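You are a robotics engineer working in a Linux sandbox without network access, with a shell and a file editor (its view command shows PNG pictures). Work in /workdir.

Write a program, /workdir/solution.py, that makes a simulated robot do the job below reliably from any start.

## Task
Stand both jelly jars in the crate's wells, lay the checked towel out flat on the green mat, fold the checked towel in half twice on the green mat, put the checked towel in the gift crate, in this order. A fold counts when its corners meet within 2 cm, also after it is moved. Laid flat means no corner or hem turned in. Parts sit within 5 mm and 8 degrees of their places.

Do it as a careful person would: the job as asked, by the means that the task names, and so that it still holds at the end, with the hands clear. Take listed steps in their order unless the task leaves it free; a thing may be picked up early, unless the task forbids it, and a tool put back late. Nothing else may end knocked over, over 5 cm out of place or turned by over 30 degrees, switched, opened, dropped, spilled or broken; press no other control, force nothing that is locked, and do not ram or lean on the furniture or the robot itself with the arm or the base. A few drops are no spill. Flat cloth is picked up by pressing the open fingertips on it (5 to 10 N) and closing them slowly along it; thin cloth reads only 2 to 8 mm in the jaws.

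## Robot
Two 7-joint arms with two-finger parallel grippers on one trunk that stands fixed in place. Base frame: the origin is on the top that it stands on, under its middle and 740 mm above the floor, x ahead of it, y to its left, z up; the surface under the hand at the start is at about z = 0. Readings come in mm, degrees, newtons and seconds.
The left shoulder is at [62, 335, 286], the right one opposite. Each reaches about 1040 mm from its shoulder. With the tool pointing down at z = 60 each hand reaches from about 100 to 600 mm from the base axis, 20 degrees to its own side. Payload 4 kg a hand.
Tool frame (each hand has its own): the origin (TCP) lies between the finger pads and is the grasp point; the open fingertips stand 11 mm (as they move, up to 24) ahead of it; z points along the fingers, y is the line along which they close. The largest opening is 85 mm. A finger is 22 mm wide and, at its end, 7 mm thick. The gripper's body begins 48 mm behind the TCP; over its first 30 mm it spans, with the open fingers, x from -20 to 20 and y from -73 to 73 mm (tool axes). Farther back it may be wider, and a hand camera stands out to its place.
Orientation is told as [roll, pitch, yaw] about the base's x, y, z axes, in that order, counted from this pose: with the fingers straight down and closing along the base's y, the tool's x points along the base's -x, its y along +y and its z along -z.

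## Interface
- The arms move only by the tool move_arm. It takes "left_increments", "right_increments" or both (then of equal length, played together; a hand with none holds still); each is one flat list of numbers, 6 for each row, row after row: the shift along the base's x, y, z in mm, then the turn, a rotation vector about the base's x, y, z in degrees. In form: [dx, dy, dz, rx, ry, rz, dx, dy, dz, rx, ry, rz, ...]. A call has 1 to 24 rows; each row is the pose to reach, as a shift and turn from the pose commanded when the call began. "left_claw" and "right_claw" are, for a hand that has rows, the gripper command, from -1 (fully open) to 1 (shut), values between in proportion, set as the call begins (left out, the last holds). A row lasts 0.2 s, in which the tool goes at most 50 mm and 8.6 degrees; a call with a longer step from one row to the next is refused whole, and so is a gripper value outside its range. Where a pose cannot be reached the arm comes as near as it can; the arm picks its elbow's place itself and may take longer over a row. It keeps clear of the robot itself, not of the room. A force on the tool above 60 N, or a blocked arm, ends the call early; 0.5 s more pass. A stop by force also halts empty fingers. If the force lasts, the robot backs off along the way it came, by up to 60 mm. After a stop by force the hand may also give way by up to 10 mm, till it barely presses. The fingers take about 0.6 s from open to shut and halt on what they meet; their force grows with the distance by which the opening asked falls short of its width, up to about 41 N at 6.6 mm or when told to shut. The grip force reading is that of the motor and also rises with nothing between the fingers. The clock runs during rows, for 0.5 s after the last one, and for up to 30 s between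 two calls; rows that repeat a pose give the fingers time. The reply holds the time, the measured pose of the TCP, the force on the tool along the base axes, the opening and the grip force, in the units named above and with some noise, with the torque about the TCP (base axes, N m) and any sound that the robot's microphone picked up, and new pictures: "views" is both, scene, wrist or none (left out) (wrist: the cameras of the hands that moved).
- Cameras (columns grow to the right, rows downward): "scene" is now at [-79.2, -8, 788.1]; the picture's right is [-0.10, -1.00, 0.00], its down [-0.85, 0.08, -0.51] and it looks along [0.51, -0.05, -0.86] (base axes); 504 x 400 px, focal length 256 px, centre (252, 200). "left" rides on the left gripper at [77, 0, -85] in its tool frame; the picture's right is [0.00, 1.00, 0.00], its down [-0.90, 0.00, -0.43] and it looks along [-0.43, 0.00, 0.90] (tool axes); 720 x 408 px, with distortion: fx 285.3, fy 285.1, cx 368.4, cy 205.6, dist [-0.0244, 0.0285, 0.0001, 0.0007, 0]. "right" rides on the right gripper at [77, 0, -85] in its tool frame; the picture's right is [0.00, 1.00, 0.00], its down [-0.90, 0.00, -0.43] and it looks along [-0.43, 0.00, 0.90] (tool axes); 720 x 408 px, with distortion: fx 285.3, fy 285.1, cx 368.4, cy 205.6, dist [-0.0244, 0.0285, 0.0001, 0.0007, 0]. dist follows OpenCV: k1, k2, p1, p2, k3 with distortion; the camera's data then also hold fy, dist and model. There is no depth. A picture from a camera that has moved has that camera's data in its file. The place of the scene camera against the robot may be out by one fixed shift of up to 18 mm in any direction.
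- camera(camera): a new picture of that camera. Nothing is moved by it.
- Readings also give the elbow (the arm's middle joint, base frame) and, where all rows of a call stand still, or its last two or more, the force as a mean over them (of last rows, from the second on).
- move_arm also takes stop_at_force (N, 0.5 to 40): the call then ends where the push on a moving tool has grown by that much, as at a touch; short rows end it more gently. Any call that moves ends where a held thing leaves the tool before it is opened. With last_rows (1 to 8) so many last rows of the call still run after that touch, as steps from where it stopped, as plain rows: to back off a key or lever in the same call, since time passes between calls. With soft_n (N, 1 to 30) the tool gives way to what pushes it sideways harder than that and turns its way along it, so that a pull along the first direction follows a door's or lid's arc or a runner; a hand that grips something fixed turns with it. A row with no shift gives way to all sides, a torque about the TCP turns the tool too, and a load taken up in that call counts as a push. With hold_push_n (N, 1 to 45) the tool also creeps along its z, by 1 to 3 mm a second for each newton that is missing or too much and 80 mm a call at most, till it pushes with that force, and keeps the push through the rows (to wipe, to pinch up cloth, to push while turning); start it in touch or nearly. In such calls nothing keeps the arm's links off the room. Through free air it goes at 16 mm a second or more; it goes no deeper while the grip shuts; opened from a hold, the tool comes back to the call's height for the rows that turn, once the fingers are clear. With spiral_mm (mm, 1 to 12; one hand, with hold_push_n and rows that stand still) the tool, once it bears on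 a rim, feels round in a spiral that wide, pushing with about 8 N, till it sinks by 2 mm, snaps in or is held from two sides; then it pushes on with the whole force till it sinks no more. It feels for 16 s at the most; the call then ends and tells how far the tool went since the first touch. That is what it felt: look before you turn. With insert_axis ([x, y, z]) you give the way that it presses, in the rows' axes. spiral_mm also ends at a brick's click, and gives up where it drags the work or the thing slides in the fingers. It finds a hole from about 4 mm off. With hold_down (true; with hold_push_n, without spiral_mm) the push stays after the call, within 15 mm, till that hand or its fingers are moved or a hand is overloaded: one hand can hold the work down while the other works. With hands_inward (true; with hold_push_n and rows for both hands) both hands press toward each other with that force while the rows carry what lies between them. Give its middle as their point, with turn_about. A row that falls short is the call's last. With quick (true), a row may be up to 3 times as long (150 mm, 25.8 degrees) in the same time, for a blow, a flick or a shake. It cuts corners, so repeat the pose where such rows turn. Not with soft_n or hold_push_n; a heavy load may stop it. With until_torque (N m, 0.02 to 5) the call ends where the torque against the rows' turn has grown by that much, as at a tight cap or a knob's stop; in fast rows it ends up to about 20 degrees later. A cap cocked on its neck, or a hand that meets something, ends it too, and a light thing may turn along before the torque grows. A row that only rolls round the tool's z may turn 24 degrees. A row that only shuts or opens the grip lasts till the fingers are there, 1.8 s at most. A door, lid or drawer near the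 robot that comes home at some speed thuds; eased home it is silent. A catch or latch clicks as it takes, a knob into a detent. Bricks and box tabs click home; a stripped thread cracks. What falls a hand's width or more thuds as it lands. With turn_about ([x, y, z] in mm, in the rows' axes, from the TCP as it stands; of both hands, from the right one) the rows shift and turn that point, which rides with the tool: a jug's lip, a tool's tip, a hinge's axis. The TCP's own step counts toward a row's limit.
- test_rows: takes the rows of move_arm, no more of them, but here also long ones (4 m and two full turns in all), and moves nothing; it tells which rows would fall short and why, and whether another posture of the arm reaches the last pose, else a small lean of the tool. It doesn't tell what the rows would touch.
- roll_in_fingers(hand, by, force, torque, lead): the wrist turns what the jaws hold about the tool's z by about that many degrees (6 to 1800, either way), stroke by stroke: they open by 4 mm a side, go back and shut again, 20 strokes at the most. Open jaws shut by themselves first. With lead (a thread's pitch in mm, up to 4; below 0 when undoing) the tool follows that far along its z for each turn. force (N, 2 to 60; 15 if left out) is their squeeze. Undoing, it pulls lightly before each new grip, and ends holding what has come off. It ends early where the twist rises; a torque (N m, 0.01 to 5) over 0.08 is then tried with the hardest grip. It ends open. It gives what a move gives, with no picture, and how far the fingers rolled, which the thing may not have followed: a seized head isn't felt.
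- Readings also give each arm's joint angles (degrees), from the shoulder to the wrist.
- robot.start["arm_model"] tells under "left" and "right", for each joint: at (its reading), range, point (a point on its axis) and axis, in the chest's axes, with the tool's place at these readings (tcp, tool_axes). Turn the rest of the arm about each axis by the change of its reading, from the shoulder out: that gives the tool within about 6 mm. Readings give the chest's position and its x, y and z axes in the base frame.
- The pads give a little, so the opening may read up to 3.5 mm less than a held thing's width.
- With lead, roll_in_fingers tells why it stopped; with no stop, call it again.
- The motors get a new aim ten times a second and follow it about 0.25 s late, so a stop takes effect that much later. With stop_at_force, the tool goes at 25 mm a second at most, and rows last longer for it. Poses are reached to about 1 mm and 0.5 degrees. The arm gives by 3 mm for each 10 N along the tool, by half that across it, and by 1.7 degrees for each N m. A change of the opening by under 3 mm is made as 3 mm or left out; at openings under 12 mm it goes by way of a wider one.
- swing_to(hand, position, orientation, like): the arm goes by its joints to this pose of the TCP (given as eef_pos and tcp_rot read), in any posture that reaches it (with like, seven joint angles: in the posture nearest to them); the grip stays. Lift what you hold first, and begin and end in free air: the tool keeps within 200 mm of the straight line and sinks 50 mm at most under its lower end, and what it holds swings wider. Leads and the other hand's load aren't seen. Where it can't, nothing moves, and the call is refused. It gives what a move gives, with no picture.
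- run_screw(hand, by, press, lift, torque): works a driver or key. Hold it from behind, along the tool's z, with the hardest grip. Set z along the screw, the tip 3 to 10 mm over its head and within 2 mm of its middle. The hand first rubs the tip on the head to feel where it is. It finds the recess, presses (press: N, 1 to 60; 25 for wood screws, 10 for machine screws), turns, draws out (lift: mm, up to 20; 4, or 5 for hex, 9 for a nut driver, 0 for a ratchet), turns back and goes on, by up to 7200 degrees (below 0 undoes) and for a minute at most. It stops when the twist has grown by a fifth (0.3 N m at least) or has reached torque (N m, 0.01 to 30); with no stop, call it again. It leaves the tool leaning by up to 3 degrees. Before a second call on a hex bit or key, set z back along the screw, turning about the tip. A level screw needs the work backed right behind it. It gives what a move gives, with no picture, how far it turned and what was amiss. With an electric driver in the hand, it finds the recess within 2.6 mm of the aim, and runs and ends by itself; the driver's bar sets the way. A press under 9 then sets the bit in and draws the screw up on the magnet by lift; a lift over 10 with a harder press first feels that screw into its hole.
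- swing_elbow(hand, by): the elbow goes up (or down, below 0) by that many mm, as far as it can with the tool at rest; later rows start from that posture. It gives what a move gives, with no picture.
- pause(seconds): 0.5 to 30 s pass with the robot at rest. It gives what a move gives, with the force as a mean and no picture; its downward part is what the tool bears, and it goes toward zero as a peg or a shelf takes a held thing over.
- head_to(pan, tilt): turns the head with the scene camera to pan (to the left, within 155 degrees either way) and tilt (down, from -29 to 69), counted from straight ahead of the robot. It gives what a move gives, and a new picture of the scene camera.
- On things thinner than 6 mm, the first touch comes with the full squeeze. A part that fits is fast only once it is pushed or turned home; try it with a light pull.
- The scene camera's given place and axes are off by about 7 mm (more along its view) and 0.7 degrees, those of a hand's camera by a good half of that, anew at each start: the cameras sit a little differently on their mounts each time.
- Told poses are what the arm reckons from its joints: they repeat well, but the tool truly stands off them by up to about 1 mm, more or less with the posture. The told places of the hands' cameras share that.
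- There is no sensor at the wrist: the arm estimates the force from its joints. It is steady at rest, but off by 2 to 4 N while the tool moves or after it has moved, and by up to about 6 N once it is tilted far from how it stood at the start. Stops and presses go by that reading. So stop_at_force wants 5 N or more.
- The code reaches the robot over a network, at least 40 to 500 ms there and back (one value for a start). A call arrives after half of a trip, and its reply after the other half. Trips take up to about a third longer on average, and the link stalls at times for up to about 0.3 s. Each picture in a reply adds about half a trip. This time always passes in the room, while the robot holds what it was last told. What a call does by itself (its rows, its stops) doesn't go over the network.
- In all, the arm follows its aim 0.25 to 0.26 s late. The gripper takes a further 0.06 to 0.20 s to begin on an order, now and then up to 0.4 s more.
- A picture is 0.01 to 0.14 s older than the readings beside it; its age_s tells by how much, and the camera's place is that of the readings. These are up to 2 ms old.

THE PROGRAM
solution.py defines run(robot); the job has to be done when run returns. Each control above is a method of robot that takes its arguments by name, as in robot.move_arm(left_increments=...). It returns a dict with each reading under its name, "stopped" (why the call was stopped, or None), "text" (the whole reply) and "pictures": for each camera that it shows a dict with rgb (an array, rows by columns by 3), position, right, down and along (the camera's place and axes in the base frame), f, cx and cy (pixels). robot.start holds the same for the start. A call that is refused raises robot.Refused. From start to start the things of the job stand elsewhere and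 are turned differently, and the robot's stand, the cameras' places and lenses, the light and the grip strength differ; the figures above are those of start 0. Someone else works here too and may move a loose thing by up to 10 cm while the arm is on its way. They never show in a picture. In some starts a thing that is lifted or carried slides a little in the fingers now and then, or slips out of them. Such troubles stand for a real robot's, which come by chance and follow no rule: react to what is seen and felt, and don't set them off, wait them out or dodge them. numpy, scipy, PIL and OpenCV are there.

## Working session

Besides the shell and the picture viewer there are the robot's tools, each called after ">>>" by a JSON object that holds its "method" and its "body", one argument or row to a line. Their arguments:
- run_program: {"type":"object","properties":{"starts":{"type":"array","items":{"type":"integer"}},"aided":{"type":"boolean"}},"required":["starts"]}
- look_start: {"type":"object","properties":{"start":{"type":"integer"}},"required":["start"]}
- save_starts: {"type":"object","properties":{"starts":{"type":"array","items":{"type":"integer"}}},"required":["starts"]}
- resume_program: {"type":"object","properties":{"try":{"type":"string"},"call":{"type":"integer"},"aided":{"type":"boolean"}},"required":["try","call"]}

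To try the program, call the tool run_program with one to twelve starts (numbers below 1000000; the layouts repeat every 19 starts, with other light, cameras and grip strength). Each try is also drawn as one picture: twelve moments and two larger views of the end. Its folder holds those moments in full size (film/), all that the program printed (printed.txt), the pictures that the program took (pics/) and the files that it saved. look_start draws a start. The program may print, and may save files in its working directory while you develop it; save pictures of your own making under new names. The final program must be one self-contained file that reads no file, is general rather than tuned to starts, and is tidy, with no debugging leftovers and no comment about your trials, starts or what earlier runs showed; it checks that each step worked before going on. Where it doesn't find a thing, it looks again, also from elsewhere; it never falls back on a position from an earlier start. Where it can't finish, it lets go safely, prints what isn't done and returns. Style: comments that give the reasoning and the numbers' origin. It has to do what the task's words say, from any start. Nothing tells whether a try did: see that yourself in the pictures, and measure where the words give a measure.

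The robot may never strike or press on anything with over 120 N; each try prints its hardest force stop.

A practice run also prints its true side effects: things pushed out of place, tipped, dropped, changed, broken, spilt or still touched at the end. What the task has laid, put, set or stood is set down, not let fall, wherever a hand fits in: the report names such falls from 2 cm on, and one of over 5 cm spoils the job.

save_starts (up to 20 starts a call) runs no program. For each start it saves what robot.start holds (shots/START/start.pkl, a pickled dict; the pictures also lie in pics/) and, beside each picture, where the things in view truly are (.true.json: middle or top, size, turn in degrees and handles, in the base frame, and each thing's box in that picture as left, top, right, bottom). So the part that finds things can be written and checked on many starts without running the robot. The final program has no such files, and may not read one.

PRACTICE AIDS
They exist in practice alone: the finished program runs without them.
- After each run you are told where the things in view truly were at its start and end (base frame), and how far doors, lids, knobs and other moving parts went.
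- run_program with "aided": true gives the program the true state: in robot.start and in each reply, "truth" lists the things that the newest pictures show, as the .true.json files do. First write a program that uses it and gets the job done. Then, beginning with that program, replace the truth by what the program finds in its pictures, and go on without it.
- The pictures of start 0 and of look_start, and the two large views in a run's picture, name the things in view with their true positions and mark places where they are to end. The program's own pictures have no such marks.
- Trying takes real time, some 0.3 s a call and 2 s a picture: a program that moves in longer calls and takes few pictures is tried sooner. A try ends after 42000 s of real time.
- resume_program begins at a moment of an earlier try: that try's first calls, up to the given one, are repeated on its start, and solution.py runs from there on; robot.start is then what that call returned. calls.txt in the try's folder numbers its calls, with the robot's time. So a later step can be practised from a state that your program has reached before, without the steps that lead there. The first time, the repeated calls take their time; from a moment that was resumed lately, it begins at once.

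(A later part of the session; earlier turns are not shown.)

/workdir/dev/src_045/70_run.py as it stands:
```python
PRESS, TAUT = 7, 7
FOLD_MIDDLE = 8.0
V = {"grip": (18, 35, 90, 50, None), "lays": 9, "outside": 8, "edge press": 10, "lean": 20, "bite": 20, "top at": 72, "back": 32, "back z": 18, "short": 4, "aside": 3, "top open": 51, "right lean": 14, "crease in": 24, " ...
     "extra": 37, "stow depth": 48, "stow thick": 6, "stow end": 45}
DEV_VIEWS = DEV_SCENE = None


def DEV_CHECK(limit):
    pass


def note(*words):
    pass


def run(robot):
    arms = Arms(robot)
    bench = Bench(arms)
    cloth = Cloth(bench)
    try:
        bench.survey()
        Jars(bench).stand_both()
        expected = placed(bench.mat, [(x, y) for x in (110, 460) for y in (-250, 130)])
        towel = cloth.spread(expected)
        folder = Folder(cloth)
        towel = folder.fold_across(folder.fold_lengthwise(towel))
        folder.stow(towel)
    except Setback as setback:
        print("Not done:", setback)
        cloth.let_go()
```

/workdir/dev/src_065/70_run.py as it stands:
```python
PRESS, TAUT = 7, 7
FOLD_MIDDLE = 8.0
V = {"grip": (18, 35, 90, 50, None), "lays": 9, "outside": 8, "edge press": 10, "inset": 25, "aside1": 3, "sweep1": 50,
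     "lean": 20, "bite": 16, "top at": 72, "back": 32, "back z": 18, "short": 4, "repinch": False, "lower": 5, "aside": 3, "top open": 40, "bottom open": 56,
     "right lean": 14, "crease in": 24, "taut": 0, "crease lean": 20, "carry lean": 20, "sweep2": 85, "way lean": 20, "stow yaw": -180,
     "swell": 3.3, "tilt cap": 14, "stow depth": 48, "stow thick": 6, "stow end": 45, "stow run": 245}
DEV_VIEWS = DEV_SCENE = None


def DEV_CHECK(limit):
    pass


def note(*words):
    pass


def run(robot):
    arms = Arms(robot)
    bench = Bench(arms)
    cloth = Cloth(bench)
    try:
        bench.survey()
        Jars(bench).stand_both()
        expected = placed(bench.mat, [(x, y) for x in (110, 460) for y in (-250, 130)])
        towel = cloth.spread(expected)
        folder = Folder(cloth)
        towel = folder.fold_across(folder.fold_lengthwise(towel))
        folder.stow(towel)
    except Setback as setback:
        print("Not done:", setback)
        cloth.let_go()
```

```bash
cd /workdir; cat src/50_jars.py src/70_run.py
```

```text
# ---------------------------------------------------------------- the jars

class Jars:
    """Stands the jars in the wells with the left hand."""

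    def __init__(self, bench):
        self.bench, self.arms = bench, bench.arms

    def lids_in(self, view, z=JAR_HEIGHT):
        return find_lids(view, *WORK_AREA, z)

    def take_stock(self):
        """The numbers of the wells that have no jar in them, and the loose jars' places."""
        bench = self.bench
        first = bench.look_at_crate()
        wells = placed(bench.crate, WELLS)
        seated = self.lids_in(first, JAR_HEIGHT + CRATE_FLOOR)
        # A jar has 3 mm of play in its well; one that stands on the rim seems far further off.
        empty = [i for i, well in enumerate(wells) if all(dist(well, lid) > 7 for lid in seated)]
        filled = np.delete(wells, empty, 0)
        loose = []
        for view in itertools.chain([first], bench.search("left") if empty else []):
            loose += [lid for lid in self.lids_in(view)
                      if all(dist(lid, known) > 30 for known in [*filled, *loose])]
            if len(loose) >= len(empty):
                break
        return empty, loose

    def stand_both(self):
        for _ in range(7):
            empty, loose = self.take_stock()
            if not empty:
                return
            if not loose:
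                break
            wells = placed(self.bench.crate, WELLS)
            jar = min(loose, key=lambda place: dist(place, wells[empty[0]]))
            others = [p for p in loose if p is not jar] + list(np.delete(wells, empty, 0))
            try:
                self.pick(jar, others)
                self.seat(empty[0], others)
            except Setback as setback:
                print("Trying a jar again:", setback)
            self.let_go()
        raise Setback("a jar is not in its well")

    def grasp_pose(self, jar, others):
        """The hand faces the shoulder unless that brings a finger close to another jar."""
        facing = 180 + bearing(jar - (62, 335))
        options = []
        for yaw in (facing + np.array([0, -30, 30, -60, 60, -90, 90])).clip(40, 250):
            pose = level_pose("left", jar, JAR_GRASP, yaw)
            fingers = jar + np.outer([-55, 55], left_of(heading(yaw)))
            room = min([dist(fingers, other).min() for other in others] + [JAR_RADIUS + 35])
            if pose is not None:
                # It is the pads, not the leaning fingers' tips, that go round the jar's axis.
                pose[:2] += jar - tool_frame(pose)[0][:2]
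                options.append((np.hypot(*pose[4:]) / 4 - room, len(options), pose))
        if not options:
            raise Setback("a jar is out of reach")
        return min(options)[2]

    def pick(self, jar, others):
        arms = self.arms
        height = 160
        for _ in range(8):
            pose = self.grasp_pose(jar, others)
            way = [shifted(pose, z=height)]
            arms.move(arms.over({"left": way[0]}) if height > 100 else {"left": way},
                      {"left": OPEN}, rest=1, views="wrist")
            lids = [lid for lid in self.lids_in(self.bench.view("left")) if dist(lid, jar) < 125
                    and all(dist(lid, other) > 25 for other in others)]
            if not lids:
                if height > 160:
                    break
                height = 260
                continue
            lid = min(lids, key=lambda place: dist(place, jar))
            moved, jar = dist(lid, jar), lid
            if height < 100 and moved < 8:
                pose = self.grasp_pose(jar, others)
                if not arms.move({"left": [shifted(pose, z=height - 4), pose]}, stop_at_force=12):
                    raise Setback("the fingers met something on the way down")
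                arms.move({"left": []}, {"left": 0}, rest=3)
                return self.check_grip()
            # The open tips stand 12 mm short of the shut ones, so 16 mm over the lid.
            height = JAR_HEIGHT + 4 if moved < 25 else 160
        raise Setback("the jar is not where it was seen")

    def check_grip(self):
        if abs(self.arms.width("left") - 2 * JAR_RADIUS) > 6:
            raise Setback("the jar is not between the fingers")

    def seat(self, number, others):
        arms, bench = self.arms, self.bench
        start = arms.pose("left")
        well = placed(bench.crate, WELLS[number])
        way = np.linspace(start[:2], well, 40)
        crowded = any(dist(way, other).min() < 100 for other in others)
        clearance = (JAR_HEIGHT + CRATE_FLOOR if crowded else CRATE.height) + 14

        def above(place, z):
            # The lean is kept, in the hand's own frame, so that the jar stays upright.
            turn = 180 + bench.crate[2] - start[3]
            pivot = np.array([0, 0, turn])
            grip = placed(pivot, start[:2] - tool_frame(start)[0][:2])
            return hand_pose(place + grip, start[2] + z, start[3] + turn, placed(pivot, start[4:]))

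        arms.move({"left": [shifted(start, z=start[2] + clearance)]}, step=30)
        self.check_grip()
        arms.move({"left": [above(well, clearance)]}, step=35)
        # The jaws centre the jar across the well, but along the fingers it may sit askew.
        for nudge in (0, -3.5, 3.5):
            self.check_grip()
            aim = well + nudge * heading(bench.crate[2])
            arms.move({"left": [above(aim, CRATE.height + 12)]}, rest=1)
            arms.move({"left": [above(aim, CRATE_FLOOR - 8)]}, step=8, stop_at_force=8)
            if arms.pose("left")[2] - start[2] < (CRATE.height + CRATE_FLOOR) / 2:
                return
            arms.move({"left": [above(aim, CRATE.height + 12)]})
        arms.move({"left": [above(well, clearance), shifted(start, z=start[2] + clearance)]})
        raise Setback("the jar does not go into its well")

    def let_go(self):
        """Stand a jar that is still held on whatever is below it, open, and rise."""
        arms = self.arms
        if abs(arms.width("left") - 2 * JAR_RADIUS) < 6 and arms.pose("left")[2] > JAR_GRASP + CRATE_FLOOR + 3:
            arms.try_move({"left": [shifted(arms.pose("left"), z=JAR_GRASP - 4)]}, step=8, stop_at_force=8)
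        arms.try_move({"left": []}, {"left": 78}, rest=2)
        arms.try_move({"left": [shifted(arms.pose("left"), z=TRAVEL)]})
PRESS, TAUT = 7, 7
FOLD_MIDDLE = 8.0
V = {"grip": (18, 35, 90, 50, None), "lays": 12, "aside1": 3, "end by": -2, "end out": 2, "lean": 48, "overhang": 38, "thick": 3.0, "sides": 30, "corner": 30, "rounds": 1}
DEV_VIEWS = DEV_SCENE = None


def note(*words):
    pass


def run(robot):
    arms = Arms(robot)
    bench = Bench(arms)
    cloth = Cloth(bench)
    try:
        bench.survey()
        Jars(bench).stand_both()
        expected = placed(bench.mat, [(x, y) for x in (110, 460) for y in (-250, 130)])
        for _ in range(V["rounds"]):
            folder = Folder(cloth, cloth.spread(expected))
            try:
                folder.fold_lengthwise()
                folder.fold_across()
                return folder.stow()
            except Setback as setback:
                print("Beginning the towel again:", setback)
                expected = cloth.let_go() or folder.towel.line
        raise Setback("the towel is not folded in the crate")
    except Setback as setback:
        print("Not done:", setback)
        cloth.let_go()
```

```bash
cd /workdir; cat src/60_cloth.py
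```

```text
# ---------------------------------------------------------------- handling the towel

class Grip:
    """A pinch: the fingers come down `opening` apart round `centre`, in line with
    `inward`. The outer finger does the travelling, so that the rest of the towel
    stays as it lies, and the pinch ends where the inner finger came down."""

    def __init__(self, centre, inward, opening, slide=None):
        self.centre, self.inward, self.opening = centre, unit(inward), opening
        self.slide = opening / 2 if slide is None else slide
        self.point = centre + self.inward * self.slide

    def yaws(self, hand, turn=0):
        """The yaws that close along this grip and leave the wrist room to turn."""
        yaws = wrapped(bearing(self.inward) + np.array([-90, 90]), 130 * SIDE[hand])
        return [yaw for yaw in yaws
                if all(-12 <= angle * SIDE[hand] <= 285 for angle in (yaw, yaw + turn))]


def corner_grip(corner, along, across, kind):
    a, c, angle, opening, slide = kind
    along, across = unit(along), unit(across)
    x, y = heading(angle)
    return Grip(corner + a * along + c * across, x * along + y * across, opening, slide)


def tip_grip(tip, other):
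    if tip.quality < 0.3:
        return Grip(tip.point + 34 * tip.inward, tip.inward, 48, 0)
    along, across = sorted(tip.hems, key=lambda hem: -hem @ (other.point - tip.point))
    return corner_grip(tip.point + max(tip.gap - 5, 0) * tip.inward, along, across, V["grip"])


def touching(pose, by=0.0):
    """The pose with the fingers' lower edge `by` mm over the mat."""
    return shifted(pose, z=MAT.height + by + 11 * np.sin(np.radians(np.hypot(*pose[4:]))))


def near_hem(mat):
    """Where the near hem is to lie along the mat: far enough out for the right hand
    to work beside its own arm's foot, near enough for the far hem to be on the mat."""
    return max(-125.0, 122 - mat[0])


class Lay:
    """The plan for lifting the towel by two tips and laying it out.

    It is laid further out than its place on the mat, where both hands can get
    at any part of it, and from where it can be slid home."""

    def __init__(self, bench, towel, tips):
        self.mat = bench.mat
        left, right = tips["left"], tips["right"]
        self.grips = {"left": tip_grip(left, right), "right": tip_grip(right, left)}
        chord = self.grips["right"].point - self.grips["left"].point
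        self.span = np.linalg.norm(chord)
        self.turn = wrapped(self.mat[2] - 90 - bearing(chord))
        self.inset = np.mean([abs((self.grips[h].point - tips[h].point) @ left_of(unit(chord)))
                              for h in HANDS])
        length = dist(left.point, right.point)
        corners = [p.quality > 0.3 and p.hem_towards(q) is not None for p, q in ((left, right), (right, left))]
        self.drop = TOWEL_SHORT if length > TOWEL_SHORT + 35 else TOWEL_LONG
        side = TOWEL_LONG + TOWEL_SHORT - self.drop
        whole = all(corners) and length > TOWEL_SHORT - 35
        self.widest = min(self.span + side - length + 20 if whole else TOWEL_LONG, TOWEL_LONG)
        self.leftmost = 200 if corners[0] else 165
        # Laid with the body trailing on the side where it lay, the held hem ends
        # the same way up as it was pinched, and unfolds when the fingers open.
        middle = (left.point + right.point) / 2
        ahead = (towel.plan.xy[towel.mask].mean(0) - middle) @ left_of(chord) > 0
        hemmed = any(corners) or towel.hem_between(left.point, right.point) > 0.4 * length
        self.way = -1 if ahead and hemmed else 1
        self.finishing = whole and self.drop == TOWEL_SHORT and self.way > 0

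    def options(self):
        """Pairs of pinch poses, the least awkward first."""
        options = []
        for yaws in itertools.product(*(self.grips[hand].yaws(hand, self.turn) for hand in HANDS)):
            poses = {hand: level_pose(hand, self.grips[hand].centre, 0, yaw)
                     for hand, yaw in zip(HANDS, yaws)}
            self.yaws = {hand: yaw + self.turn for hand, yaw in zip(HANDS, yaws)}
            ends = self.ends(self.span + 20)
            every = [*poses.values(), *ends.values()]
            if any(pose is None for pose in every):
                continue
            if min(map(gap_between, (poses, self.pinched(poses), self.held(0, 0, self.span)))) > 10:
                cost = sum(np.hypot(*pose[4:]) + 0.1 * abs(abs(pose[3]) - 120) for pose in every)
                options.append((cost + 0.5 * abs(self.turn), poses))
        return options

    def pinched(self, poses):
        return {hand: shifted(pose, self.grips[hand].point - pose[:2]) for hand, pose in poses.items()}

    def held(self, x, z, span, middle=None):
        """The hands' poses with the towel held across the mat, x from its middle."""
        if middle is None:
            middle = FOLD_MIDDLE if self.drop == TOWEL_SHORT else max(self.leftmost - span / 2, FOLD_MIDDLE)
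        return {hand: hand_pose(placed(self.mat, (x, middle + SIDE[hand] * span / 2)), z, self.yaws[hand])
                for hand in HANDS}

    def near(self):
        """Where along the mat the near edge is to come to lie."""
        return (300 if self.drop == TOWEL_SHORT else 255) - self.mat[0]

    def stations(self):
        """Where along the mat the hands set out and where they end. They go further
        than the towel is long, so that its lower end is dragged straight."""
        if self.way < 0:
            return min(self.near() + self.drop + 100, 690 - self.mat[0]), self.near() + self.inset
        return 175 - self.mat[0], self.near() + self.drop - self.inset

    def hanging(self):
        return self.drop - self.inset + 35

    def lifting(self, poses):
        """Up, then over to the start, turning as one rigid pair."""
        goal = self.held(self.stations()[0], self.hanging(), self.span, FOLD_MIDDLE)
        start, end = (np.mean([pair[hand][:2] for hand in HANDS], 0) for pair in (poses, goal))
        paths = {}
        for hand, pose in poses.items():
            paths[hand] = [shifted(pose, z=60)]
            for part in (0.25, 0.5, 0.75, 1):
                pivot = np.r_[start + part * (end - start), part * self.turn]
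                paths[hand].append(hand_pose(
                    placed(pivot, pose[:2] - start), 60 + np.sin(part * np.pi / 2) * (goal[hand][2] - 60),
                    pose[3] + part * self.turn, pose[4:] * (1 - part)))
        return paths

    def ends(self, span):
        return {hand: level_pose(hand, pose[:2], 0, pose[3])
                for hand, pose in self.held(self.stations()[1], 0, span).items()}

    def laying(self, span):
        """A shallow first leg sweeps the bottom hem back as it lands, then 45 degrees
        down lay the cloth without slack."""
        start, end = self.stations()
        paths = {}
        for hand, last in self.ends(span).items():
            if last is None:
                last = leaned_into_reach(hand, self.held(end, 0, span)[hand])
            legs = ((start, self.hanging()), (start + 0.3 * (end - start), self.hanging() - 75),
                    (end - self.way * 25, 32))
            paths[hand] = [self.held(x, z, span)[hand] for x, z in legs]
            paths[hand][-1][4:] = last[4:]
            paths[hand] += [shifted(touching(last, 20), self.way * 6 * heading(self.mat[2])),
                            touching(last, 5)]
        return paths


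class Cloth:
    """Spreads, folds and stows the towel."""

    def __init__(self, bench):
        self.bench, self.arms = bench, bench.arms
        self.tried = []

    def holds(self, hands):
        return all(self.arms.width(hand) > 1 for hand in hands)

    def pinch(self, grips, poses):
        """Press the open fingertips on the cloth, close them, and lift a little."""
        arms = self.arms
        arms.move(arms.over({hand: shifted(pose, z=70) for hand, pose in poses.items()}),
                  {hand: grip.opening for hand, grip in grips.items()})
        missing = list(grips)
        for deeper in (0, 7):
            arms.move({hand: [shifted(touching(poses[hand], 5), deeper * grips[hand].inward)]
                       for hand in missing}, {hand: grips[hand].opening for hand in missing}, step=35)
            arms.press(missing, PRESS)
            arms.move({hand: [shifted(arms.pose(hand), grips[hand].slide * grips[hand].inward)]
                       for hand in missing}, step=10, hold_push_n=PRESS)
            arms.move(dict.fromkeys(missing, []), dict.fromkeys(missing, 0), rest=3, hold_push_n=PRESS)
            for _ in missing:
                # The call ends early if the cloth slips from one of the hands.
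                if arms.try_move({hand: [shifted(arms.pose(hand), z=28)] for hand in missing}, step=15):
                    break
            missing = [hand for hand in grips if not self.holds([hand])]
            if not missing:
                return
        raise Setback("the fingers shut on nothing")

    def smooth_out(self, grips, turn):
        """Undo a pinch the way it was made: press down and open along the cloth."""
        arms = self.arms
        arms.move(dict.fromkeys(grips, []), rest=3, hold_push_n=PRESS - 2)
        arms.move({hand: [shifted(arms.pose(hand), placed(np.array([0, 0, turn]), -grip.slide * grip.inward))]
                   for hand, grip in grips.items()},
                  {hand: grip.opening + 6 for hand, grip in grips.items()}, step=10, rest=2,
                  hold_push_n=PRESS - 2)
        arms.move({hand: [shifted(arms.pose(hand), z=60)] for hand in grips}, step=30, views=DEV_VIEWS)

    def choose_lay(self, towel):
        """The most promising lay that the arms can follow, and the poses for its pinches."""
        options = []
        pairs = [(score, a, b) for score, a, b in ranked_pairs(towel) if not any(
            dist(np.sort([a.point, b.point], 0), failed).max() < 25 for failed in self.tried)]
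        for score, a, b in pairs[:16]:
            for pair in ((a, b), (b, a)):
                lay = Lay(self.bench, towel, dict(zip(HANDS, pair)))
                options += [(0.6 * cost - score - 300 * lay.finishing, lay, poses, pair) for cost, poses in lay.options()
                            if all(map(self.bench.clear_of_crate, poses.values()))]
        for cost, lay, poses, (a, b) in sorted(options, key=lambda option: option[0])[:30]:
            lay.yaws = {hand: pose[3] + lay.turn for hand, pose in poses.items()}
            ok = self.arms.can_follow(joined(self.arms.over(poses), lay.lifting(lay.pinched(poses)), lay.laying(lay.span + 20)))
            note("option", round(-cost), a.point.round(), round(a.quality, 1), b.point.round(), round(b.quality, 1), "turn", round(lay.turn), "way", str(lay.way) + "F" * int(lay.finishing),
                 "drop", lay.drop, "yaws", [round(p[3]) for p in poses.values()], ok)
            if ok:
                self.tried.append(np.sort([a.point, b.point], 0))
                return lay, poses
        return None, None

    def lay_out(self, towel):
        """Lift the towel by the best two tips, pull it taut and lay it out. Returns
        points round the place where it should now lie."""
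        arms = self.arms
        lay, poses = self.choose_lay(towel)
        if lay is None:
            return self.drag_to_mat(towel)
        self.pinch(lay.grips, poses)
        now = {hand: arms.pose(hand) for hand in HANDS}
        lay.span = dist(now["left"][:2], now["right"][:2])
        arms.move(lay.lifting(now))
        apart = unit(arms.pose("left")[:2] - arms.pose("right")[:2]) * max(lay.widest - lay.span, 4) / 2
        arms.move({hand: [shifted(arms.pose(hand), SIDE[hand] * apart)] for hand in HANDS},
                  step=5, stop_at_force=TAUT, views=DEV_SCENE)
        if not self.holds(HANDS):
            raise Setback("the towel slipped from the fingers")
        span = max(dist(arms.pose("left")[:2], arms.pose("right")[:2]) - 5, lay.span)
        note("span", lay.span, span, lay.widest)
        if span > TOWEL_SHORT + 20:
            lay.drop = min(lay.drop, TOWEL_SHORT)
        arms.move(lay.laying(span), step=35)
        self.smooth_out(lay.grips, lay.turn)
        self.tried.clear()
        sides = (-250, 260) if span > 300 else (-100 - span / 2, 260)
        return placed(lay.mat, [(lay.near() + x, y) for x in (-35, lay.drop + 20) for y in sides])

    def drag_to_mat(self, towel):
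        """Where two hands cannot get at the towel, one draws it out over the mat."""
        arms, bench = self.arms, self.bench
        middle = towel.line.mean(0)
        for tip in sorted(towel.tips(), key=lambda tip: -dist(tip.point, middle) - 300 * tip.quality):
            grip = Grip(tip.point + 34 * tip.inward, tip.inward, 48, 0)
            if any(dist(tip.point, failed).max() < 25 for failed in self.tried):
                continue
            for hand in HANDS[::-1]:
                for yaw in grip.yaws(hand):
                    pose = level_pose(hand, grip.centre, 0, yaw)
                    if pose is None or not bench.clear_of_crate(pose):
                        continue
                    if arms.can_follow(joined(arms.over({hand: pose}), self.trailing(hand, pose))):
                        self.tried.append(np.array([tip.point] * 2))
                        self.pinch({hand: grip}, {hand: pose})
                        return self.trail(hand)
        self.tried.clear()
        raise Setback("no part of the towel is in reach")

    def trailing(self, hand, pose):
        """The way of one hand that lays the towel down in a line along the middle of the mat."""
        y = self.bench.mat[1] + 60
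        return {hand: [shifted(pose, z=max(pose[2], 300)), hand_pose((260, y), 420, pose[3]),
                       hand_pose((640, y), 30, pose[3])]}

    def trail(self, hand):
        arms = self.arms
        other, = set(HANDS) - {hand}
        arms.move(arms.over({other: self.bench.parked(other)}))
        arms.move(self.trailing(hand, arms.pose(hand)), step=35)
        arms.move({hand: []}, {hand: 45}, rest=2)
        return [(x, self.bench.mat[1] + y) for x in (200, 680) for y in (-120, 240)]

    def can_slide(self, towel):
        """Whether the towel is all but flat, with a good long hem facing the robot and room to go."""
        right, _, _, left = local_to(self.bench.mat, towel.quad())
        good = [tip for tip in towel.tips() if tip.quality > 0.7]
        return (towel.area > 0.86 * TOWEL_LONG * TOWEL_SHORT and abs(dist(left, right) - TOWEL_LONG) < 20
                and abs(bearing(left - right) - 90) < 15 and abs(left[1] + right[1]) / 2 < 70
                and near_hem(self.bench.mat) + 60 < min(left[0], right[0]) and max(left[0], right[0]) < 130
                and all(any(dist(tip.point, corner) < 15 for tip in good) for corner in towel.quad()[[0, 3]]))

    def slide_home(self, towel):
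        """A pinch leaves the hem that it held tucked under. Fingertips pressed on the opposite hem
        slide the towel to its place, which rolls the tuck out, and they leave no mark themselves."""
        arms, mat = self.arms, self.bench.mat
        right, _, _, left = towel.quad()
        start = np.r_[(left + right) / 2, bearing(left - right) - 90]
        goal = np.r_[placed(mat, (near_hem(mat), FOLD_MIDDLE)), mat[2]]
        spots = {hand: (30, SIDE[hand] * (dist(left, right) / 2 - 38)) for hand in HANDS}
        ends = level_pair({hand: placed(goal, spots[hand]) for hand in HANDS}, 0,
                          {hand: 40 * SIDE[hand] for hand in HANDS})
        poses = {hand: hand_pose(placed(start, spots[hand]), 0, end[3], end[4:]) for hand, end in ends.items()}
        arms.move(arms.over({hand: shifted(pose, z=70) for hand, pose in poses.items()}), dict.fromkeys(HANDS, 20))
        arms.move({hand: [touching(pose, 5)] for hand, pose in poses.items()}, step=35)
        # What a hand reads before it touches is missing from its press. It gives 0.3 mm a newton.
        deeper = {hand: 0.5 + 0.3 * np.clip(arms.force(hand), 0, 5) for hand in HANDS}
        arms.press(HANDS, PRESS + 1)
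        arms.move({hand: [shifted(end, z=arms.pose(hand)[2] - deeper[hand])] for hand, end in ends.items()},
                  step=10, views=DEV_VIEWS)
        arms.move({hand: [shifted(arms.pose(hand), z=60)] for hand in HANDS}, step=30)
        return placed(goal, [(x, y) for x in (-30, TOWEL_SHORT + 25) for y in (-250, 250)])

    def misfit(self, towel, size):
        """How far the outline is from a rectangle of this size that lies along the
        mat's sides: the worst error of a side, and the most that a corner lacks."""
        corners = towel.quad()
        sides = dist(corners, np.roll(corners, -1, 0))
        lacking = [dist(towel.line, corner).min() for corner in corners]
        note("quad", corners.round().tolist(), "sides", sides, "lacking", np.array(lacking),
             "area", round(towel.area / size[0] / size[1], 3))
        return np.abs(sides - np.tile(size, 2)).max(), max(lacking)

    def lies_flat(self, towel):
        sides, corner = self.misfit(towel, (TOWEL_SHORT, TOWEL_LONG))
        on_mat = (np.abs(local_to(self.bench.mat, towel.quad())) < MAT.size / 2 - 3).all()
        if sides > 12 or corner > 16 or not on_mat or towel.area < 0.955 * TOWEL_LONG * TOWEL_SHORT:
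            return False
        # A ripple takes the checks along with the corner; a turned-in corner falls short of them.
        gaps = [dist(towel.line, towel.top_corner(k, towel.first_stripes(k))).min() for k in range(4)]
        note("gaps", np.array(gaps))
        return max(gaps) < 11.5

    def spread(self, expected):
        for _ in range(V["lays"]):
            towel = self.bench.look_at_towel(expected)
            note("towel", towel)
            if self.lies_flat(towel):
                return towel
            try:
                expected = self.slide_home(towel) if self.can_slide(towel) else self.lay_out(towel)
            except Setback as setback:
                print("Trying the towel again:", setback)
                expected = self.let_go() or towel.line
        raise Setback("the towel does not lie flat")

    def let_go(self):
        """Lay down whatever cloth is held, away from the table's edges, open, and rise."""
        arms, expected = self.arms, None
        poses = {hand: arms.pose(hand) for hand in HANDS if 1 < arms.width(hand) < 15}
        try:
            if len(poses) == 1 and min(pose[2] for pose in poses.values()) > 60:
                expected = self.trail(*poses)
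            elif poses and min(pose[2] for pose in poses.values()) > 60:
                arms.move(joined(carried(poses, np.array([520, self.bench.mat[1] + FOLD_MIDDLE]), 0, 30)), step=35)
        except (Setback, arms.robot.Refused) as setback:
            print("Letting go here:", setback)
        if poses:
            arms.try_move(dict.fromkeys(poses, []), dict.fromkeys(poses, 45), rest=2)
        arms.try_move({hand: [shifted(arms.pose(hand), z=max(arms.pose(hand)[2], TRAVEL))] for hand in HANDS})
        self.bench.park()
        return expected
```

```bash
cd /workdir; cat src/65_fold.py
```

```text
# ---------------------------------------------------------------- folding and stowing

def carried(poses, middle, turn, z):
    """The hands' poses, moved to a new middle and turned as one rigid pair."""
    start, pivot = middle_of(poses), np.r_[0, 0, turn]
    return {hand: hand_pose(middle + placed(pivot, pose[:2] - start), z, pose[3] + turn, placed(pivot, pose[4:]))
            for hand, pose in poses.items()}


def middle_of(poses):
    return np.mean([pose[:2] for pose in poses.values()], 0)


def joined(*stations):
    """Paths through stations, each of which gives a pose or a path for each hand."""
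    return {hand: [pose for station in stations for pose in np.reshape(station[hand], (-1, 6))]
            for hand in stations[0]}


def level_pair(points, z, yaws):
    poses = {hand: level_pose(hand, point, z, yaws[hand]) for hand, point in points.items()}
    if any(pose is None for pose in poses.values()):
        raise Setback("the towel is out of reach")
    return poses


def laying_down(ends, way, drop):
    """Stations that lay cloth, hanging by `drop`, down along `way`. As it lands the hands go
    on almost level by 50 mm, which turns the ends of both layers back and leaves no tuck."""
    legs = ((drop + 50, drop + 8), (drop + 27, drop - 22), (drop - 15, drop - 47), (22, 20), (0, 0))
    return [{hand: shifted(pose, -back * way, pose[2] + up) for hand, pose in ends.items()} for back, up in legs]


def jaw_pose(xy, z, yaw, lean, opening):
    """The pose of a hand, leaning along the line in which it closes, that has its lower
    fingertip at this place. The fingers swing on links, so they shorten as they open."""
    cos, sin = heading(np.linalg.norm(lean))
    shorter = 12 * (opening / OPEN) ** 2.6
    return hand_pose(xy - (shorter * sin + opening / 2 * cos) * unit(lean),
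                     z - shorter * cos + opening / 2 * sin, yaw, lean)


class EdgeGrip:
    """The fingers astride an edge of the folded towel. A pinch from above takes the top
    layer alone; a finger that comes along the mat from outside pushes up all layers."""

    def __init__(self, held, inward, opening, thickness):
        self.held, self.inward, self.opening, self.thickness = held, inward, opening, thickness

    def pose(self, closed, z=0):
        """The pose with the fingers closed by this share. The inner finger stays where it is,
        on the cloth, and the hand tilts to keep the outer one lower by the cloth's thickness."""
        width = self.opening * (1 - closed)
        tilt = min(np.degrees(self.thickness / (width + 7)), 8)
        return hand_pose(self.held[:2] - width / 2 * self.inward, z, self.held[3], self.held[4:] - tilt * self.inward)


class Folder:
    """Folds the flat towel to a strip, then to a square, and lays that in the crate."""

    def __init__(self, cloth, towel):
        self.cloth, self.bench, self.arms = cloth, cloth.bench, cloth.arms
        self.towel = towel
        self.strip = np.array([STRIP[0] - 15, self.bench.edge - V["overhang"] + TOWEL_LONG / 2])
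        # The near right corner ends on top of the square.
        self.first_stripes = towel.first_stripes(0)

    def check_reach(self, poses, *stations):
        if not self.arms.can_follow(joined(self.arms.over(poses), *stations)):
            raise Setback("the arms cannot follow the fold")

    def follow(self, stations, step):
        self.arms.move(joined(*stations), step=step, views=DEV_VIEWS)
        if not self.cloth.holds(stations[0]):
            raise Setback("the towel slipped from the fingers")

    def release(self, way):
        """Open, with room on the side to which the held cloth falls back, and rise."""
        arms = self.arms
        arms.move({hand: [shifted(arms.pose(hand), 8 * way)] for hand in HANDS}, dict.fromkeys(HANDS, 36), rest=1)
        arms.move({hand: [shifted(arms.pose(hand), z=TRAVEL)] for hand in HANDS}, step=25, views=DEV_VIEWS)

    def look(self, middle, size, z):
        corners = middle + (np.array(size) / 2 + 28) * [(-1, -1), (-1, 1), (1, -1), (1, 1)]
        self.towel = self.bench.look_at_towel(placed(self.bench.mat, corners), z)
        note("towel", self.towel)
        sides, corner = self.cloth.misfit(self.towel, size)
        if sides > V["sides"] or corner > V["corner"]:
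            raise Setback("the fold is not even")

    def look_at_strip(self):
        self.look(self.strip, (TOWEL_SHORT / 2, TOWEL_LONG - V["overhang"] + 8), 6.0)

    def look_at_square(self):
        self.look(self.strip + (0, TOWEL_LONG / 4), (TOWEL_SHORT / 2, TOWEL_LONG / 2), 10.0)
        note("tops", self.towel.top_corner(2, self.first_stripes))

    def fold_lengthwise(self):
        """Lifted by the middles of its short hems, the towel hangs with its halves
        face to face, and it is laid down so with the crease towards the robot."""
        arms, mat, towel = self.arms, self.bench.mat, self.towel
        near_right, far_right, far_left, near_left = towel.quad()
        points = {"left": towel.halfway(far_left, near_left, 25), "right": towel.halfway(near_right, far_right, 25)}
        points = {hand: point + V["aside1"] * heading(mat[2]) for hand, point in points.items()}
        across = bearing(points["left"] - points["right"])
        poses = level_pair(points, 0, {"left": across, "right": across - 360})
        half = dist(*points.values()) / 2
        drop, back = TOWEL_SHORT / 2 - 25, -heading(mat[2])
        ends, drawn = (level_pair({hand: placed(mat, middle + (19 - TOWEL_SHORT / 4, SIDE[hand] * half)) for hand in HANDS},
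                                  14, {"left": mat[2] + 90, "right": mat[2] - 270}) for middle in (STRIP, self.strip))
        start, *down = laying_down(ends, back, drop)
        up = [{hand: shifted(pose, z=start[hand][2]) for hand, pose in poses.items()}, start]
        self.check_reach(poses, *up, *down, drawn)
        arms.move(arms.over({hand: shifted(pose, z=60) for hand, pose in poses.items()}), dict.fromkeys(HANDS, 51))
        arms.move({hand: [touching(pose, 6)] for hand, pose in poses.items()}, step=35)
        arms.press(HANDS, PRESS + 1)
        arms.move(dict.fromkeys(HANDS, []), dict.fromkeys(HANDS, 0), rest=4, hold_push_n=PRESS + 1)
        self.follow([{hand: shifted(arms.pose(hand), z=28) for hand in HANDS}], 15)
        self.follow(up, 30)
        self.follow(down, 24)
        arms.move(dict.fromkeys(HANDS, []), rest=3)
        self.follow([drawn], 10)
        self.release(back)
        self.look_at_strip()

    def straddle(self, grips, give=0):
        """Close the fingers round an edge and lift it a little, outward by `give`."""
        arms = self.arms
        arms.move(arms.over({hand: grip.pose(0, 70) for hand, grip in grips.items()}),
                  {hand: grip.opening for hand, grip in grips.items()})
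        arms.move({hand: [touching(grip.pose(0), 6)] for hand, grip in grips.items()}, step=35)
        arms.press(grips, EDGE_PRESS)
        for closed in (0.22, 0.45, 0.7, 1):
            arms.move({hand: [grip.pose(closed, arms.pose(hand)[2])] for hand, grip in grips.items()},
                      {hand: grip.opening * (1 - closed) for hand, grip in grips.items()},
                      rest=1 + 2 * (closed == 1), hold_push_n=EDGE_PRESS, views=DEV_VIEWS if closed == 1 else None)
        self.follow([{hand: shifted(arms.pose(hand), -give * grip.inward, 27) for hand, grip in grips.items()}], 15)

    def fold_across(self):
        """The right hand takes the overhanging end by its faces and turns that half over like a page."""
        arms, mat, strip = self.arms, self.bench.mat, self.towel
        near_right, far_right, far_left, near_left = strip.quad()
        along = unit(far_left - far_right)
        back, yaw = left_of(along), bearing(along) - 270
        rim = crossing((far_left, along), (placed(mat, (0, self.bench.edge)), heading(mat[2])))
        rim = strip.inside_edge(rim + 25 * along, back, TOWEL_SHORT / 4) - 25 * along
        end = strip.inside_edge(strip.inside_edge(far_left - 25 * along, back, TOWEL_SHORT / 4), -along, 0)
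        overhang = TOWEL_LONG - dist(rim, end)
        bite = overhang - SCOOP[-1][0]
        note("overhang", overhang, "rim", rim, "end", end)
        scoop = [jaw_pose(rim - out * along, z, yaw, -V["lean"] * along, 76) for out, z in SCOOP]
        start = rim - SCOOP[-1][0] * along
        end = end - (bite + V["end by"]) * along - V["end out"] * back
        middle, half = (start + end) / 2, (end - start) / 2
        page = [hand_pose(middle + part * half, 15 + up * np.linalg.norm(half), yaw, lean * along)
                for part, up, lean in PAGE_TURN]
        self.check_reach({"right": scoop[0]}, {"right": scoop + page})
        arms.move(arms.over({"left": self.bench.aside(), "right": scoop[0]}), {"right": 76})
        arms.move({"right": scoop[1:3]}, step=15, views=DEV_VIEWS)
        arms.move({"right": scoop[3:]}, step=8, rest=1, views=DEV_VIEWS)
        for opening in (50, 24, 0):
            arms.move({"right": [jaw_pose(start, 3, yaw, -V["lean"] * along, opening)]}, {"right": opening},
                      rest=1 + 2 * (opening == 0), views=DEV_VIEWS if opening == 0 else None)
        self.follow([{"right": page[:4]}], 25)
        self.follow([{"right": page[4:]}], 20)
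        last = page[-1]
        arms.move({"right": [jaw_pose(last[:2], last[2], yaw, last[4:], 24)]}, {"right": 24}, rest=2)
        away = jaw_pose(last[:2] + (bite + 12) * along, last[2], yaw, last[4:], 24)
        arms.move({"right": [away]}, step=10, views=DEV_VIEWS)
        arms.move({"right": [shifted(away, z=TRAVEL)]})
        self.look_at_square()

    def stow(self):
        """The square is lifted by its last crease, in which all layers lie nested, and laid along the bay."""
        bench, arms, square = self.bench, self.arms, self.towel
        bench.look_at_crate()
        bench.park()
        near, far, _, _ = square.quad()
        inward = left_of(unit(far - near))
        pose = level_pair({"right": square.inside_edge((near + far) / 2, inward, CREASE_BITE)}, 0,
                          {"right": bearing(inward) - 90})["right"]
        grip = EdgeGrip(pose, inward, CREASE_BITE + 6, V["thick"])
        up = [shifted(pose, on * inward, z) for on, z in PEEL]
        down = [hand_pose(placed(bench.crate, (x, 0)), z, bench.crate[2] - 90) for x, z in INTO_BAY]
        arms.move(arms.over({"left": bench.aside()}))
        self.check_reach({"right": grip.pose(0)}, {"right": up + down})
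        self.straddle({"right": grip})
        self.follow([{"right": up}], 20)
        self.follow([{"right": down[:2]}], 22)
        arms.move({"right": []}, rest=3)
        self.follow([{"right": down[2:5]}], 16)
        self.follow([{"right": down[5:]}], 16)
        arms.move({"right": [shifted(arms.pose("right"), -12 * heading(bench.crate[2]))]}, {"right": 40}, rest=2)
        arms.move({"right": [shifted(arms.pose("right"), z=TRAVEL)]}, step=25)
        bench.look({"right": camera_pose(bench.crate[:2] - (20, 30), 300, -90, 20)})
        bench.park()


STRIP = np.array([110.0, -37])
CREASE_BITE, EDGE_PRESS = 46.0, 10
SCOOP = ((52, 0), (42, -34), (6, -48), (13, -34), (15, -19), (13, -9), (9, 0))
PAGE_TURN = ((-0.93, 0.24, -42), (-0.58, 0.63, -24), (0, 0.78, 0), (0.45, 0.68, 16), (0.72, 0.5, 26),
             (0.92, 0.24, 34), (0.98, 0.09, 38), (1, 0, 38))
PEEL = ((60, 120), (150, 177), (160, 295))
INTO_BAY = ((60, 295), (88, 222), (76, 190), (58, 166), (30, 143), (-95, 40), (-117, 22))
```

```bash
cd /workdir; ls dev runs | head -120; cat dev/build.sh dev/b3.py dev/w0.py dev/w2.py; cat dev/res.sh dev/brief.sh dev/show.sh
```

```text
dev:
b1.py
b2.py
b3.py
brief.sh
build.sh
cl.py
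draw.py
e1.py
e2.py
e3.py
e4.py
folds.py
hook.py
kin.py
last.sh
lays.py
lg.py
m4.py
mock.py
mock2.py
mont.py
old_towel.py
ov.py
ov2.py
res.sh
s5.py
s6.py
s7.py
s8.py
s9.py
s_tmp.py
seq.py
show.sh
src_031
src_037
src_045
src_065
src_old
tcal.py
tcal2.py
tcorner.py
tedge.py
tlid.py
tm.py
tq.py
trank.py
tseat.py
tseg.py
tstripe.py
ttow.py
vl.py
w0.py
w1.py
w2.py
w3.py
w4.py
w5.py
w6lib.py
w7.py
x10.py
x11.py
x12.py
x13.py
x8.py
x9.py
xlib.py
y1.py
y1b.py
y2.py
y3.py
ylib.py
z1.py
z2.py
zoom.py

runs:
002_start0
003_start0
003_start7
004_start1
004_start14
004_start16
004_start2
004_start6
004_start8
005_start0
005_start1
005_start10
005_start11
005_start14
005_start15
005_start3
005_start4
005_start5
005_start6
005_start7
005_start9
006_start0
006_start1
006_start10
006_start11
006_start14
006_start15
006_start3
006_start4
006_start5
006_start6
006_start7
006_start9
007_start5
008_start5
009_start5
010_start5
011_start5
012_start5
013_start5
014_start5
015_start5
016_start5
#!/bin/bash
# build.sh [setup file]: with a setup file, a development build
cd /workdir
if [ -n "$1" ]; then cat src/*.py dev/draw.py dev/hook.py $1 > solution.py; else cat src/*.py > solution.py; fi
python3 -m py_compile solution.py && wc -l solution.py
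def setup(k):
    global DEV_VIEWS, DEV_SCENE
    DEV_VIEWS, DEV_SCENE = "wrist", None
    _S["sum"].append(f"k{k}")
_stow = Folder.stow
def stow(self):
    _stow(self); c = np.array(_S["truth"]["checked towel"]["own_corners"], float); _S["sum"].append(f"END {dist(c[:, None], c).max():.0f}")
Folder.stow = stow
def resumed(mat, crate, left, right, edge=-300.5):
    def survey(self):
        self.boxes.update({MAT: np.array(mat), CRATE: np.array(crate)})
        self.mounts.update(left=np.array(left), right=np.array(right)); self.edge = edge
    Bench.survey = survey
    Jars.stand_both = lambda self: None
def begin(robot, where=(25, 8), z=3.0):
    arms = Arms(robot); bench = Bench(arms); cloth = Cloth(bench); bench.survey()
    towel = bench.towel_in(bench.view("right"), placed(bench.mat, where), z); note("towel", towel)
    bench.park()
    return arms, bench, cloth, Folder(cloth, towel)
def setup(k):
    global DEV_VIEWS, DEV_SCENE
    DEV_VIEWS, DEV_SCENE = "wrist", "both"
    resumed([284.7,-270,0],[303,135.9,0],[-0.8,0.9,-3.3,0.2,-0.4,0],[-0.9,-0.2,5,-0.3,-0.1,-0.2])
def DEV_CHECK(limit):
    c = np.array(_S["truth"]["checked towel"]["own_corners"], float)
    if dist(c[:, None], c).max() > limit: raise Setback("corners apart")
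def _run(robot):
    arms, bench, cloth, folder = begin(robot, (95, -120), 6.0)
    folder.first_stripes = np.array([29, 13.5])
    folder.fold_across()
    DEV_CHECK(40)
    folder.stow()
#!/bin/bash
cd /workdir; dev/show.sh | grep -v -E "^[0-9]+ [a-zA-Z_.]*(look|park)" | cut -c1-170 | sed -E 's/ d03.*dmax/ max/; s/^ open [0-9.]+ top ([0-9]+)\.0 own/    top \1/; s/ t [0-9.]+ / /'; r=$(ls runs | tail -1); python3 dev/mont.py view/m.png 3 0.6 $(ls runs/$r/p*_${1:-right}.png | tail -${2:-9})
#!/bin/bash
# brief.sh [run]: presses and truth lines only
cd /workdir; dev/show.sh $1 | grep -E "^ open|TOWEL|NOTE|PRINT|Error|Setback|straddle|press|pinch|pull|^[0-9]{3}_" | sed -E 's/ d03.*dmax/ max/; s/^ open [0-9.]+ top ([0-9]+)\.0 own/    top \1/; s/ t [0-9.]+ / /; s/^([0-9]+) [a-z_0-9]+\./\1 /' | cut -c1-190
#!/bin/bash
cd /workdir; date; r=${1:-$(ls runs | tail -1)}; echo $r
sed -E 's/ q\[[^]]*\]//g; s/\{[^}]*\}//; s/ +/ /g; s/\[ /[/g; s/, /,/g' runs/$r/log.txt | grep -v -E "^ File|^ [~^ ]+$|test every|park.swing" | awk '!(/^ open/ && $0==last){print} /^ open/{last=$0}' | cut -c1-220
```

```bash
cd /workdir; cat dev/hook.py 2>/dev/null || ls dev; cat dev/lays.py; cat dev/folds.py; nproc
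```

```text
# ================================================================ development only
import builtins, json, time, traceback
np.set_printoptions(precision=1, suppress=True, linewidth=250)
_LOG = open("log.txt", "w")
_S = {"n": 0, "truth": {}, "sum": [], "t": 0, "k": 0}
def _log(*a): builtins.print(*a, file=_LOG, flush=True)
def print(*a):
    _log("PRINT", *a); _S["sum"].append(" ".join(map(str, a))[:110])
def _truth_line():
    t = _S["truth"].get("checked towel")
    if not t: return ""
    c = np.array(t["own_corners"], float); d = dist(c[:, None], c)
    return f"open {t['lies_open']} top {t['top_z']} own {c.astype(int).tolist()} d03 {d[0,3]:.0f} d12 {d[1,2]:.0f} d01 {d[0,1]:.0f} d23 {d[2,3]:.0f} dmax {d.max():.0f}"
def note(*a):
    if a[0] == "towel":
        t = a[1]; tr = _S["truth"].get("checked towel", {}); _S["k"] += 1
        im = draw(t, tr.get("own_corners", []))
        cv2.putText(im, f"{_S['n']} a{t.area/436/297:.2f} {tr.get('lies_open','')}", (100, 130), 0, .6, (0, 255, 255), 2)
        cv2.imwrite(f"t{_S['k']:02d}_{_S['n']:03d}.png", im)
        _log("TOWEL", _S["n"], f"area {t.area/436/297:.2f}", _truth_line())
        c = np.array(tr.get("own_corners", np.zeros((4, 3))), float); d = dist(c[:, None], c)
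        _S["sum"].append(f"{t.area/436/297:.2f}" + (f"[{d[0,3]:.0f},{d[1,2]:.0f},{d[0,1]:.0f},{d[2,3]:.0f}]" if d[0, 3] + d[1, 2] < 150 and tr and _S["k"] > 1 else ""))
    else: _log("NOTE", *a)
class _Proxy:
    def __init__(s, robot):
        s.r, s.start, s.Refused = robot, robot.start, robot.Refused; s.arms = Arms(s); s.keep(robot.start)
    def keep(s, st):
        for t in st.get("truth") or []: _S["truth"][t["name"]] = t
    def __getattr__(s, name):
        def call(**k):
            import sys
            f = sys._getframe(1); names = []
            while f and len(names) < 4:
                names.append(f.f_code.co_name); f = f.f_back
            tag = ".".join([n for n in names if n not in ("move", "can_follow", "call", "run", "_run", "follow")][:2][::-1])
            st = getattr(s.r, name)(**k); _S["n"] += 1
            if name == "test_rows":
                _log(_S["n"], "test", st["text"][:260]); return st
            s.keep(st)
            if "time" in st: s.arms.reading = st; _S["t"] = st["time"]
            opts = {a: (round(float(b), 2) if isinstance(b, float) else b) for a, b in k.items() if "increments" not in a and a != "views"}
            _log(_S["n"], tag, "t", _S["t"], opts or "", "STOP " + st["stopped"][:60] if st.get("stopped") else "",
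                 *[f"{h[0]}:{s.arms.pose(h)} F{st[h+'_contact_force']} w{st[h+'_grip_width']} {np.round(st[h+'_torque'][:2], 2).tolist() if 'hold_push_n' in k else ''} q{np.array(st[h+'_joint angles'])[[0,1,2,4,6]].astype(int)}" for h in HANDS if h + "_increments" in k])
            for c, p in (st.get("pictures") or {}).items():
                cv2.imwrite(f"p{_S['n']:03d}_{tag.split('.')[-1]}_{c}.png", np.asarray(p["rgb"])[..., ::-1])
                json.dump({"cam": {a: np.array(b).tolist() for a, b in p.items() if a != "rgb"}, "truth": st.get("truth")},
                          open(f"p{_S['n']:03d}_{tag.split('.')[-1]}_{c}.json", "w"))
            if st.get("pictures") and st.get("truth") and any(w in tag for w in ("turn_", "at", "smooth_out", "slide", "stow", "fold", "carry", "probe", "hang", "shake", "straddle", "release", "page", "scoop")): _log("      ", _truth_line())
            return st
        return call
STARTS={(569,264):0,(537,324):1,(558,366):2,(414,348):3,(558,291):4,(276,435):5,(602,305):6,(473,343):7,(602,107):8,(477,364):9,(503,331):10,(503,233):11,(502,411):12,(398,402):13,(352,363):14,(379,381):15,(236,285):16,(469,362):16,(262,369):17,(502,362):18}
def which(robot):
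    for t in robot.start.get('truth') or []:
        if 'jar' in t['name'] and tuple(int(v) for v in t['centre'][:2]) in STARTS: return STARTS[tuple(int(v) for v in t['centre'][:2])]
_run = run
def run(robot):
    t0 = time.time()
    try:
        setup(which(robot))
        _run(_Proxy(robot))
    except Exception:
        _log(traceback.format_exc()); _S["sum"].append(traceback.format_exc()[-400:])
    builtins.print(" | ".join(_S["sum"]), f"| sim {_S['t']:.0f}s wall {time.time()-t0:.0f}s")
def resumed(mat, crate, left, right):
    def survey(self):
        self.boxes.update({MAT: np.array(mat), CRATE: np.array(crate)})
        self.mounts.update(left=np.array(left), right=np.array(right))
    Bench.survey = survey
    Jars.stand_both = lambda self: None
import sys,re
# one line per lay
for run in sys.argv[1:]:
    print(run); cur=None; out=[]
    for l in open(f'/workdir/runs/{run}/log.txt'):
        l=re.sub(' +',' ',l.rstrip()).replace('[ ','[').replace('.]',']').replace('. ',' ')
        if l.startswith('TOWEL'): cur=[f" {l.split()[1]} a{l.split()[3]}"]; out.append(cur); nf=0
        elif cur is None: continue
        elif l.startswith('NOTE option'):
            if l.endswith('False'): nf+=1
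            else: cur.append((f'x{nf} ' if nf else '')+l[12:-5].replace('turn ','t').replace('way ','w').replace('drop ','d').replace('yaws ','').replace('.0 ',' ').replace(', ',','))
        elif 'slide_home' in l and 'push' in l: cur.append('SLIDE')
        elif re.match(r'\d+ \S*trail t', l) and 'TRAIL' not in cur: cur.append('TRAIL')
        elif l.startswith('NOTE quad') and float(l.split()[-1])>.9: cur.append('lack'+','.join(str(round(float(v))) for v in re.search(r'lacking \[(.*?)\]',l)[1].split()))
        elif l.startswith('NOTE span'): cur.append('sp'+'>'.join(str(round(float(v))) for v in l.split()[2:4]))
        elif l.startswith('PRINT'): cur.append('!'+l[30:].replace('stopped in ','').replace('the held thing left the tool','LEFT')[:34])
        elif re.match(r'\d+ \S*pinch t \S+ (STOP.*?)?[lr]:',l): cur.append('w'+'/'.join(re.findall(r' w(\S+)',l)))
    for c in out: print(' '.join(c))
import sys,re,numpy as np
# corners in the order near-right, far-right, far-left, near-left of the flat towel; relative to the mat's crease point
for run in sys.argv[1:]:
    L=open(f'/workdir/runs/{run}/log.txt').read().split('\n'); mat=None; order=None; last=''; print(run)
    for i,l in enumerate(L):
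        if l.startswith('NOTE survey'): mat=np.array(re.findall(r'\] \[(.*?)\]',l)[0].split()[:2],float)
        m=re.match(r'(\d+) (\S+) t ',l)
        if m: last=m[1]+' '+m[2].split('.')[-1][:12]+' w'+'/'.join(re.findall(r' w(\S+)',l)); name=m[2]
        o=re.search(r'own (.*?\]\])',l)
        if not o: continue
        c=np.array(eval(o[1]),float)
        if l.startswith('TOWEL') and float(l.split()[3])>.9:
            d=c[:,:2]-c[:,:2].mean(0); order=np.argsort(np.arctan2(d[:,1],d[:,0])); flat=(c[order]-[*mat,0]).astype(int).tolist(); continue
        if order is None or not(re.search('fold|stow|straddle|release',name) or (l.startswith('TOWEL') and flat is None)): continue
        if flat: print('  flat',str(flat).replace(' ','')); flat=None
        c=c[order]-[*mat,0]; D=np.linalg.norm(c[:,None]-c,axis=-1)
        print(f"  {'look' if l.startswith('TOWEL') else last:30s}",str(c.astype(int).tolist()).replace(' ',''),f'r{D[0,1]:.0f} l{D[2,3]:.0f} max{D.max():.0f}')
2
```

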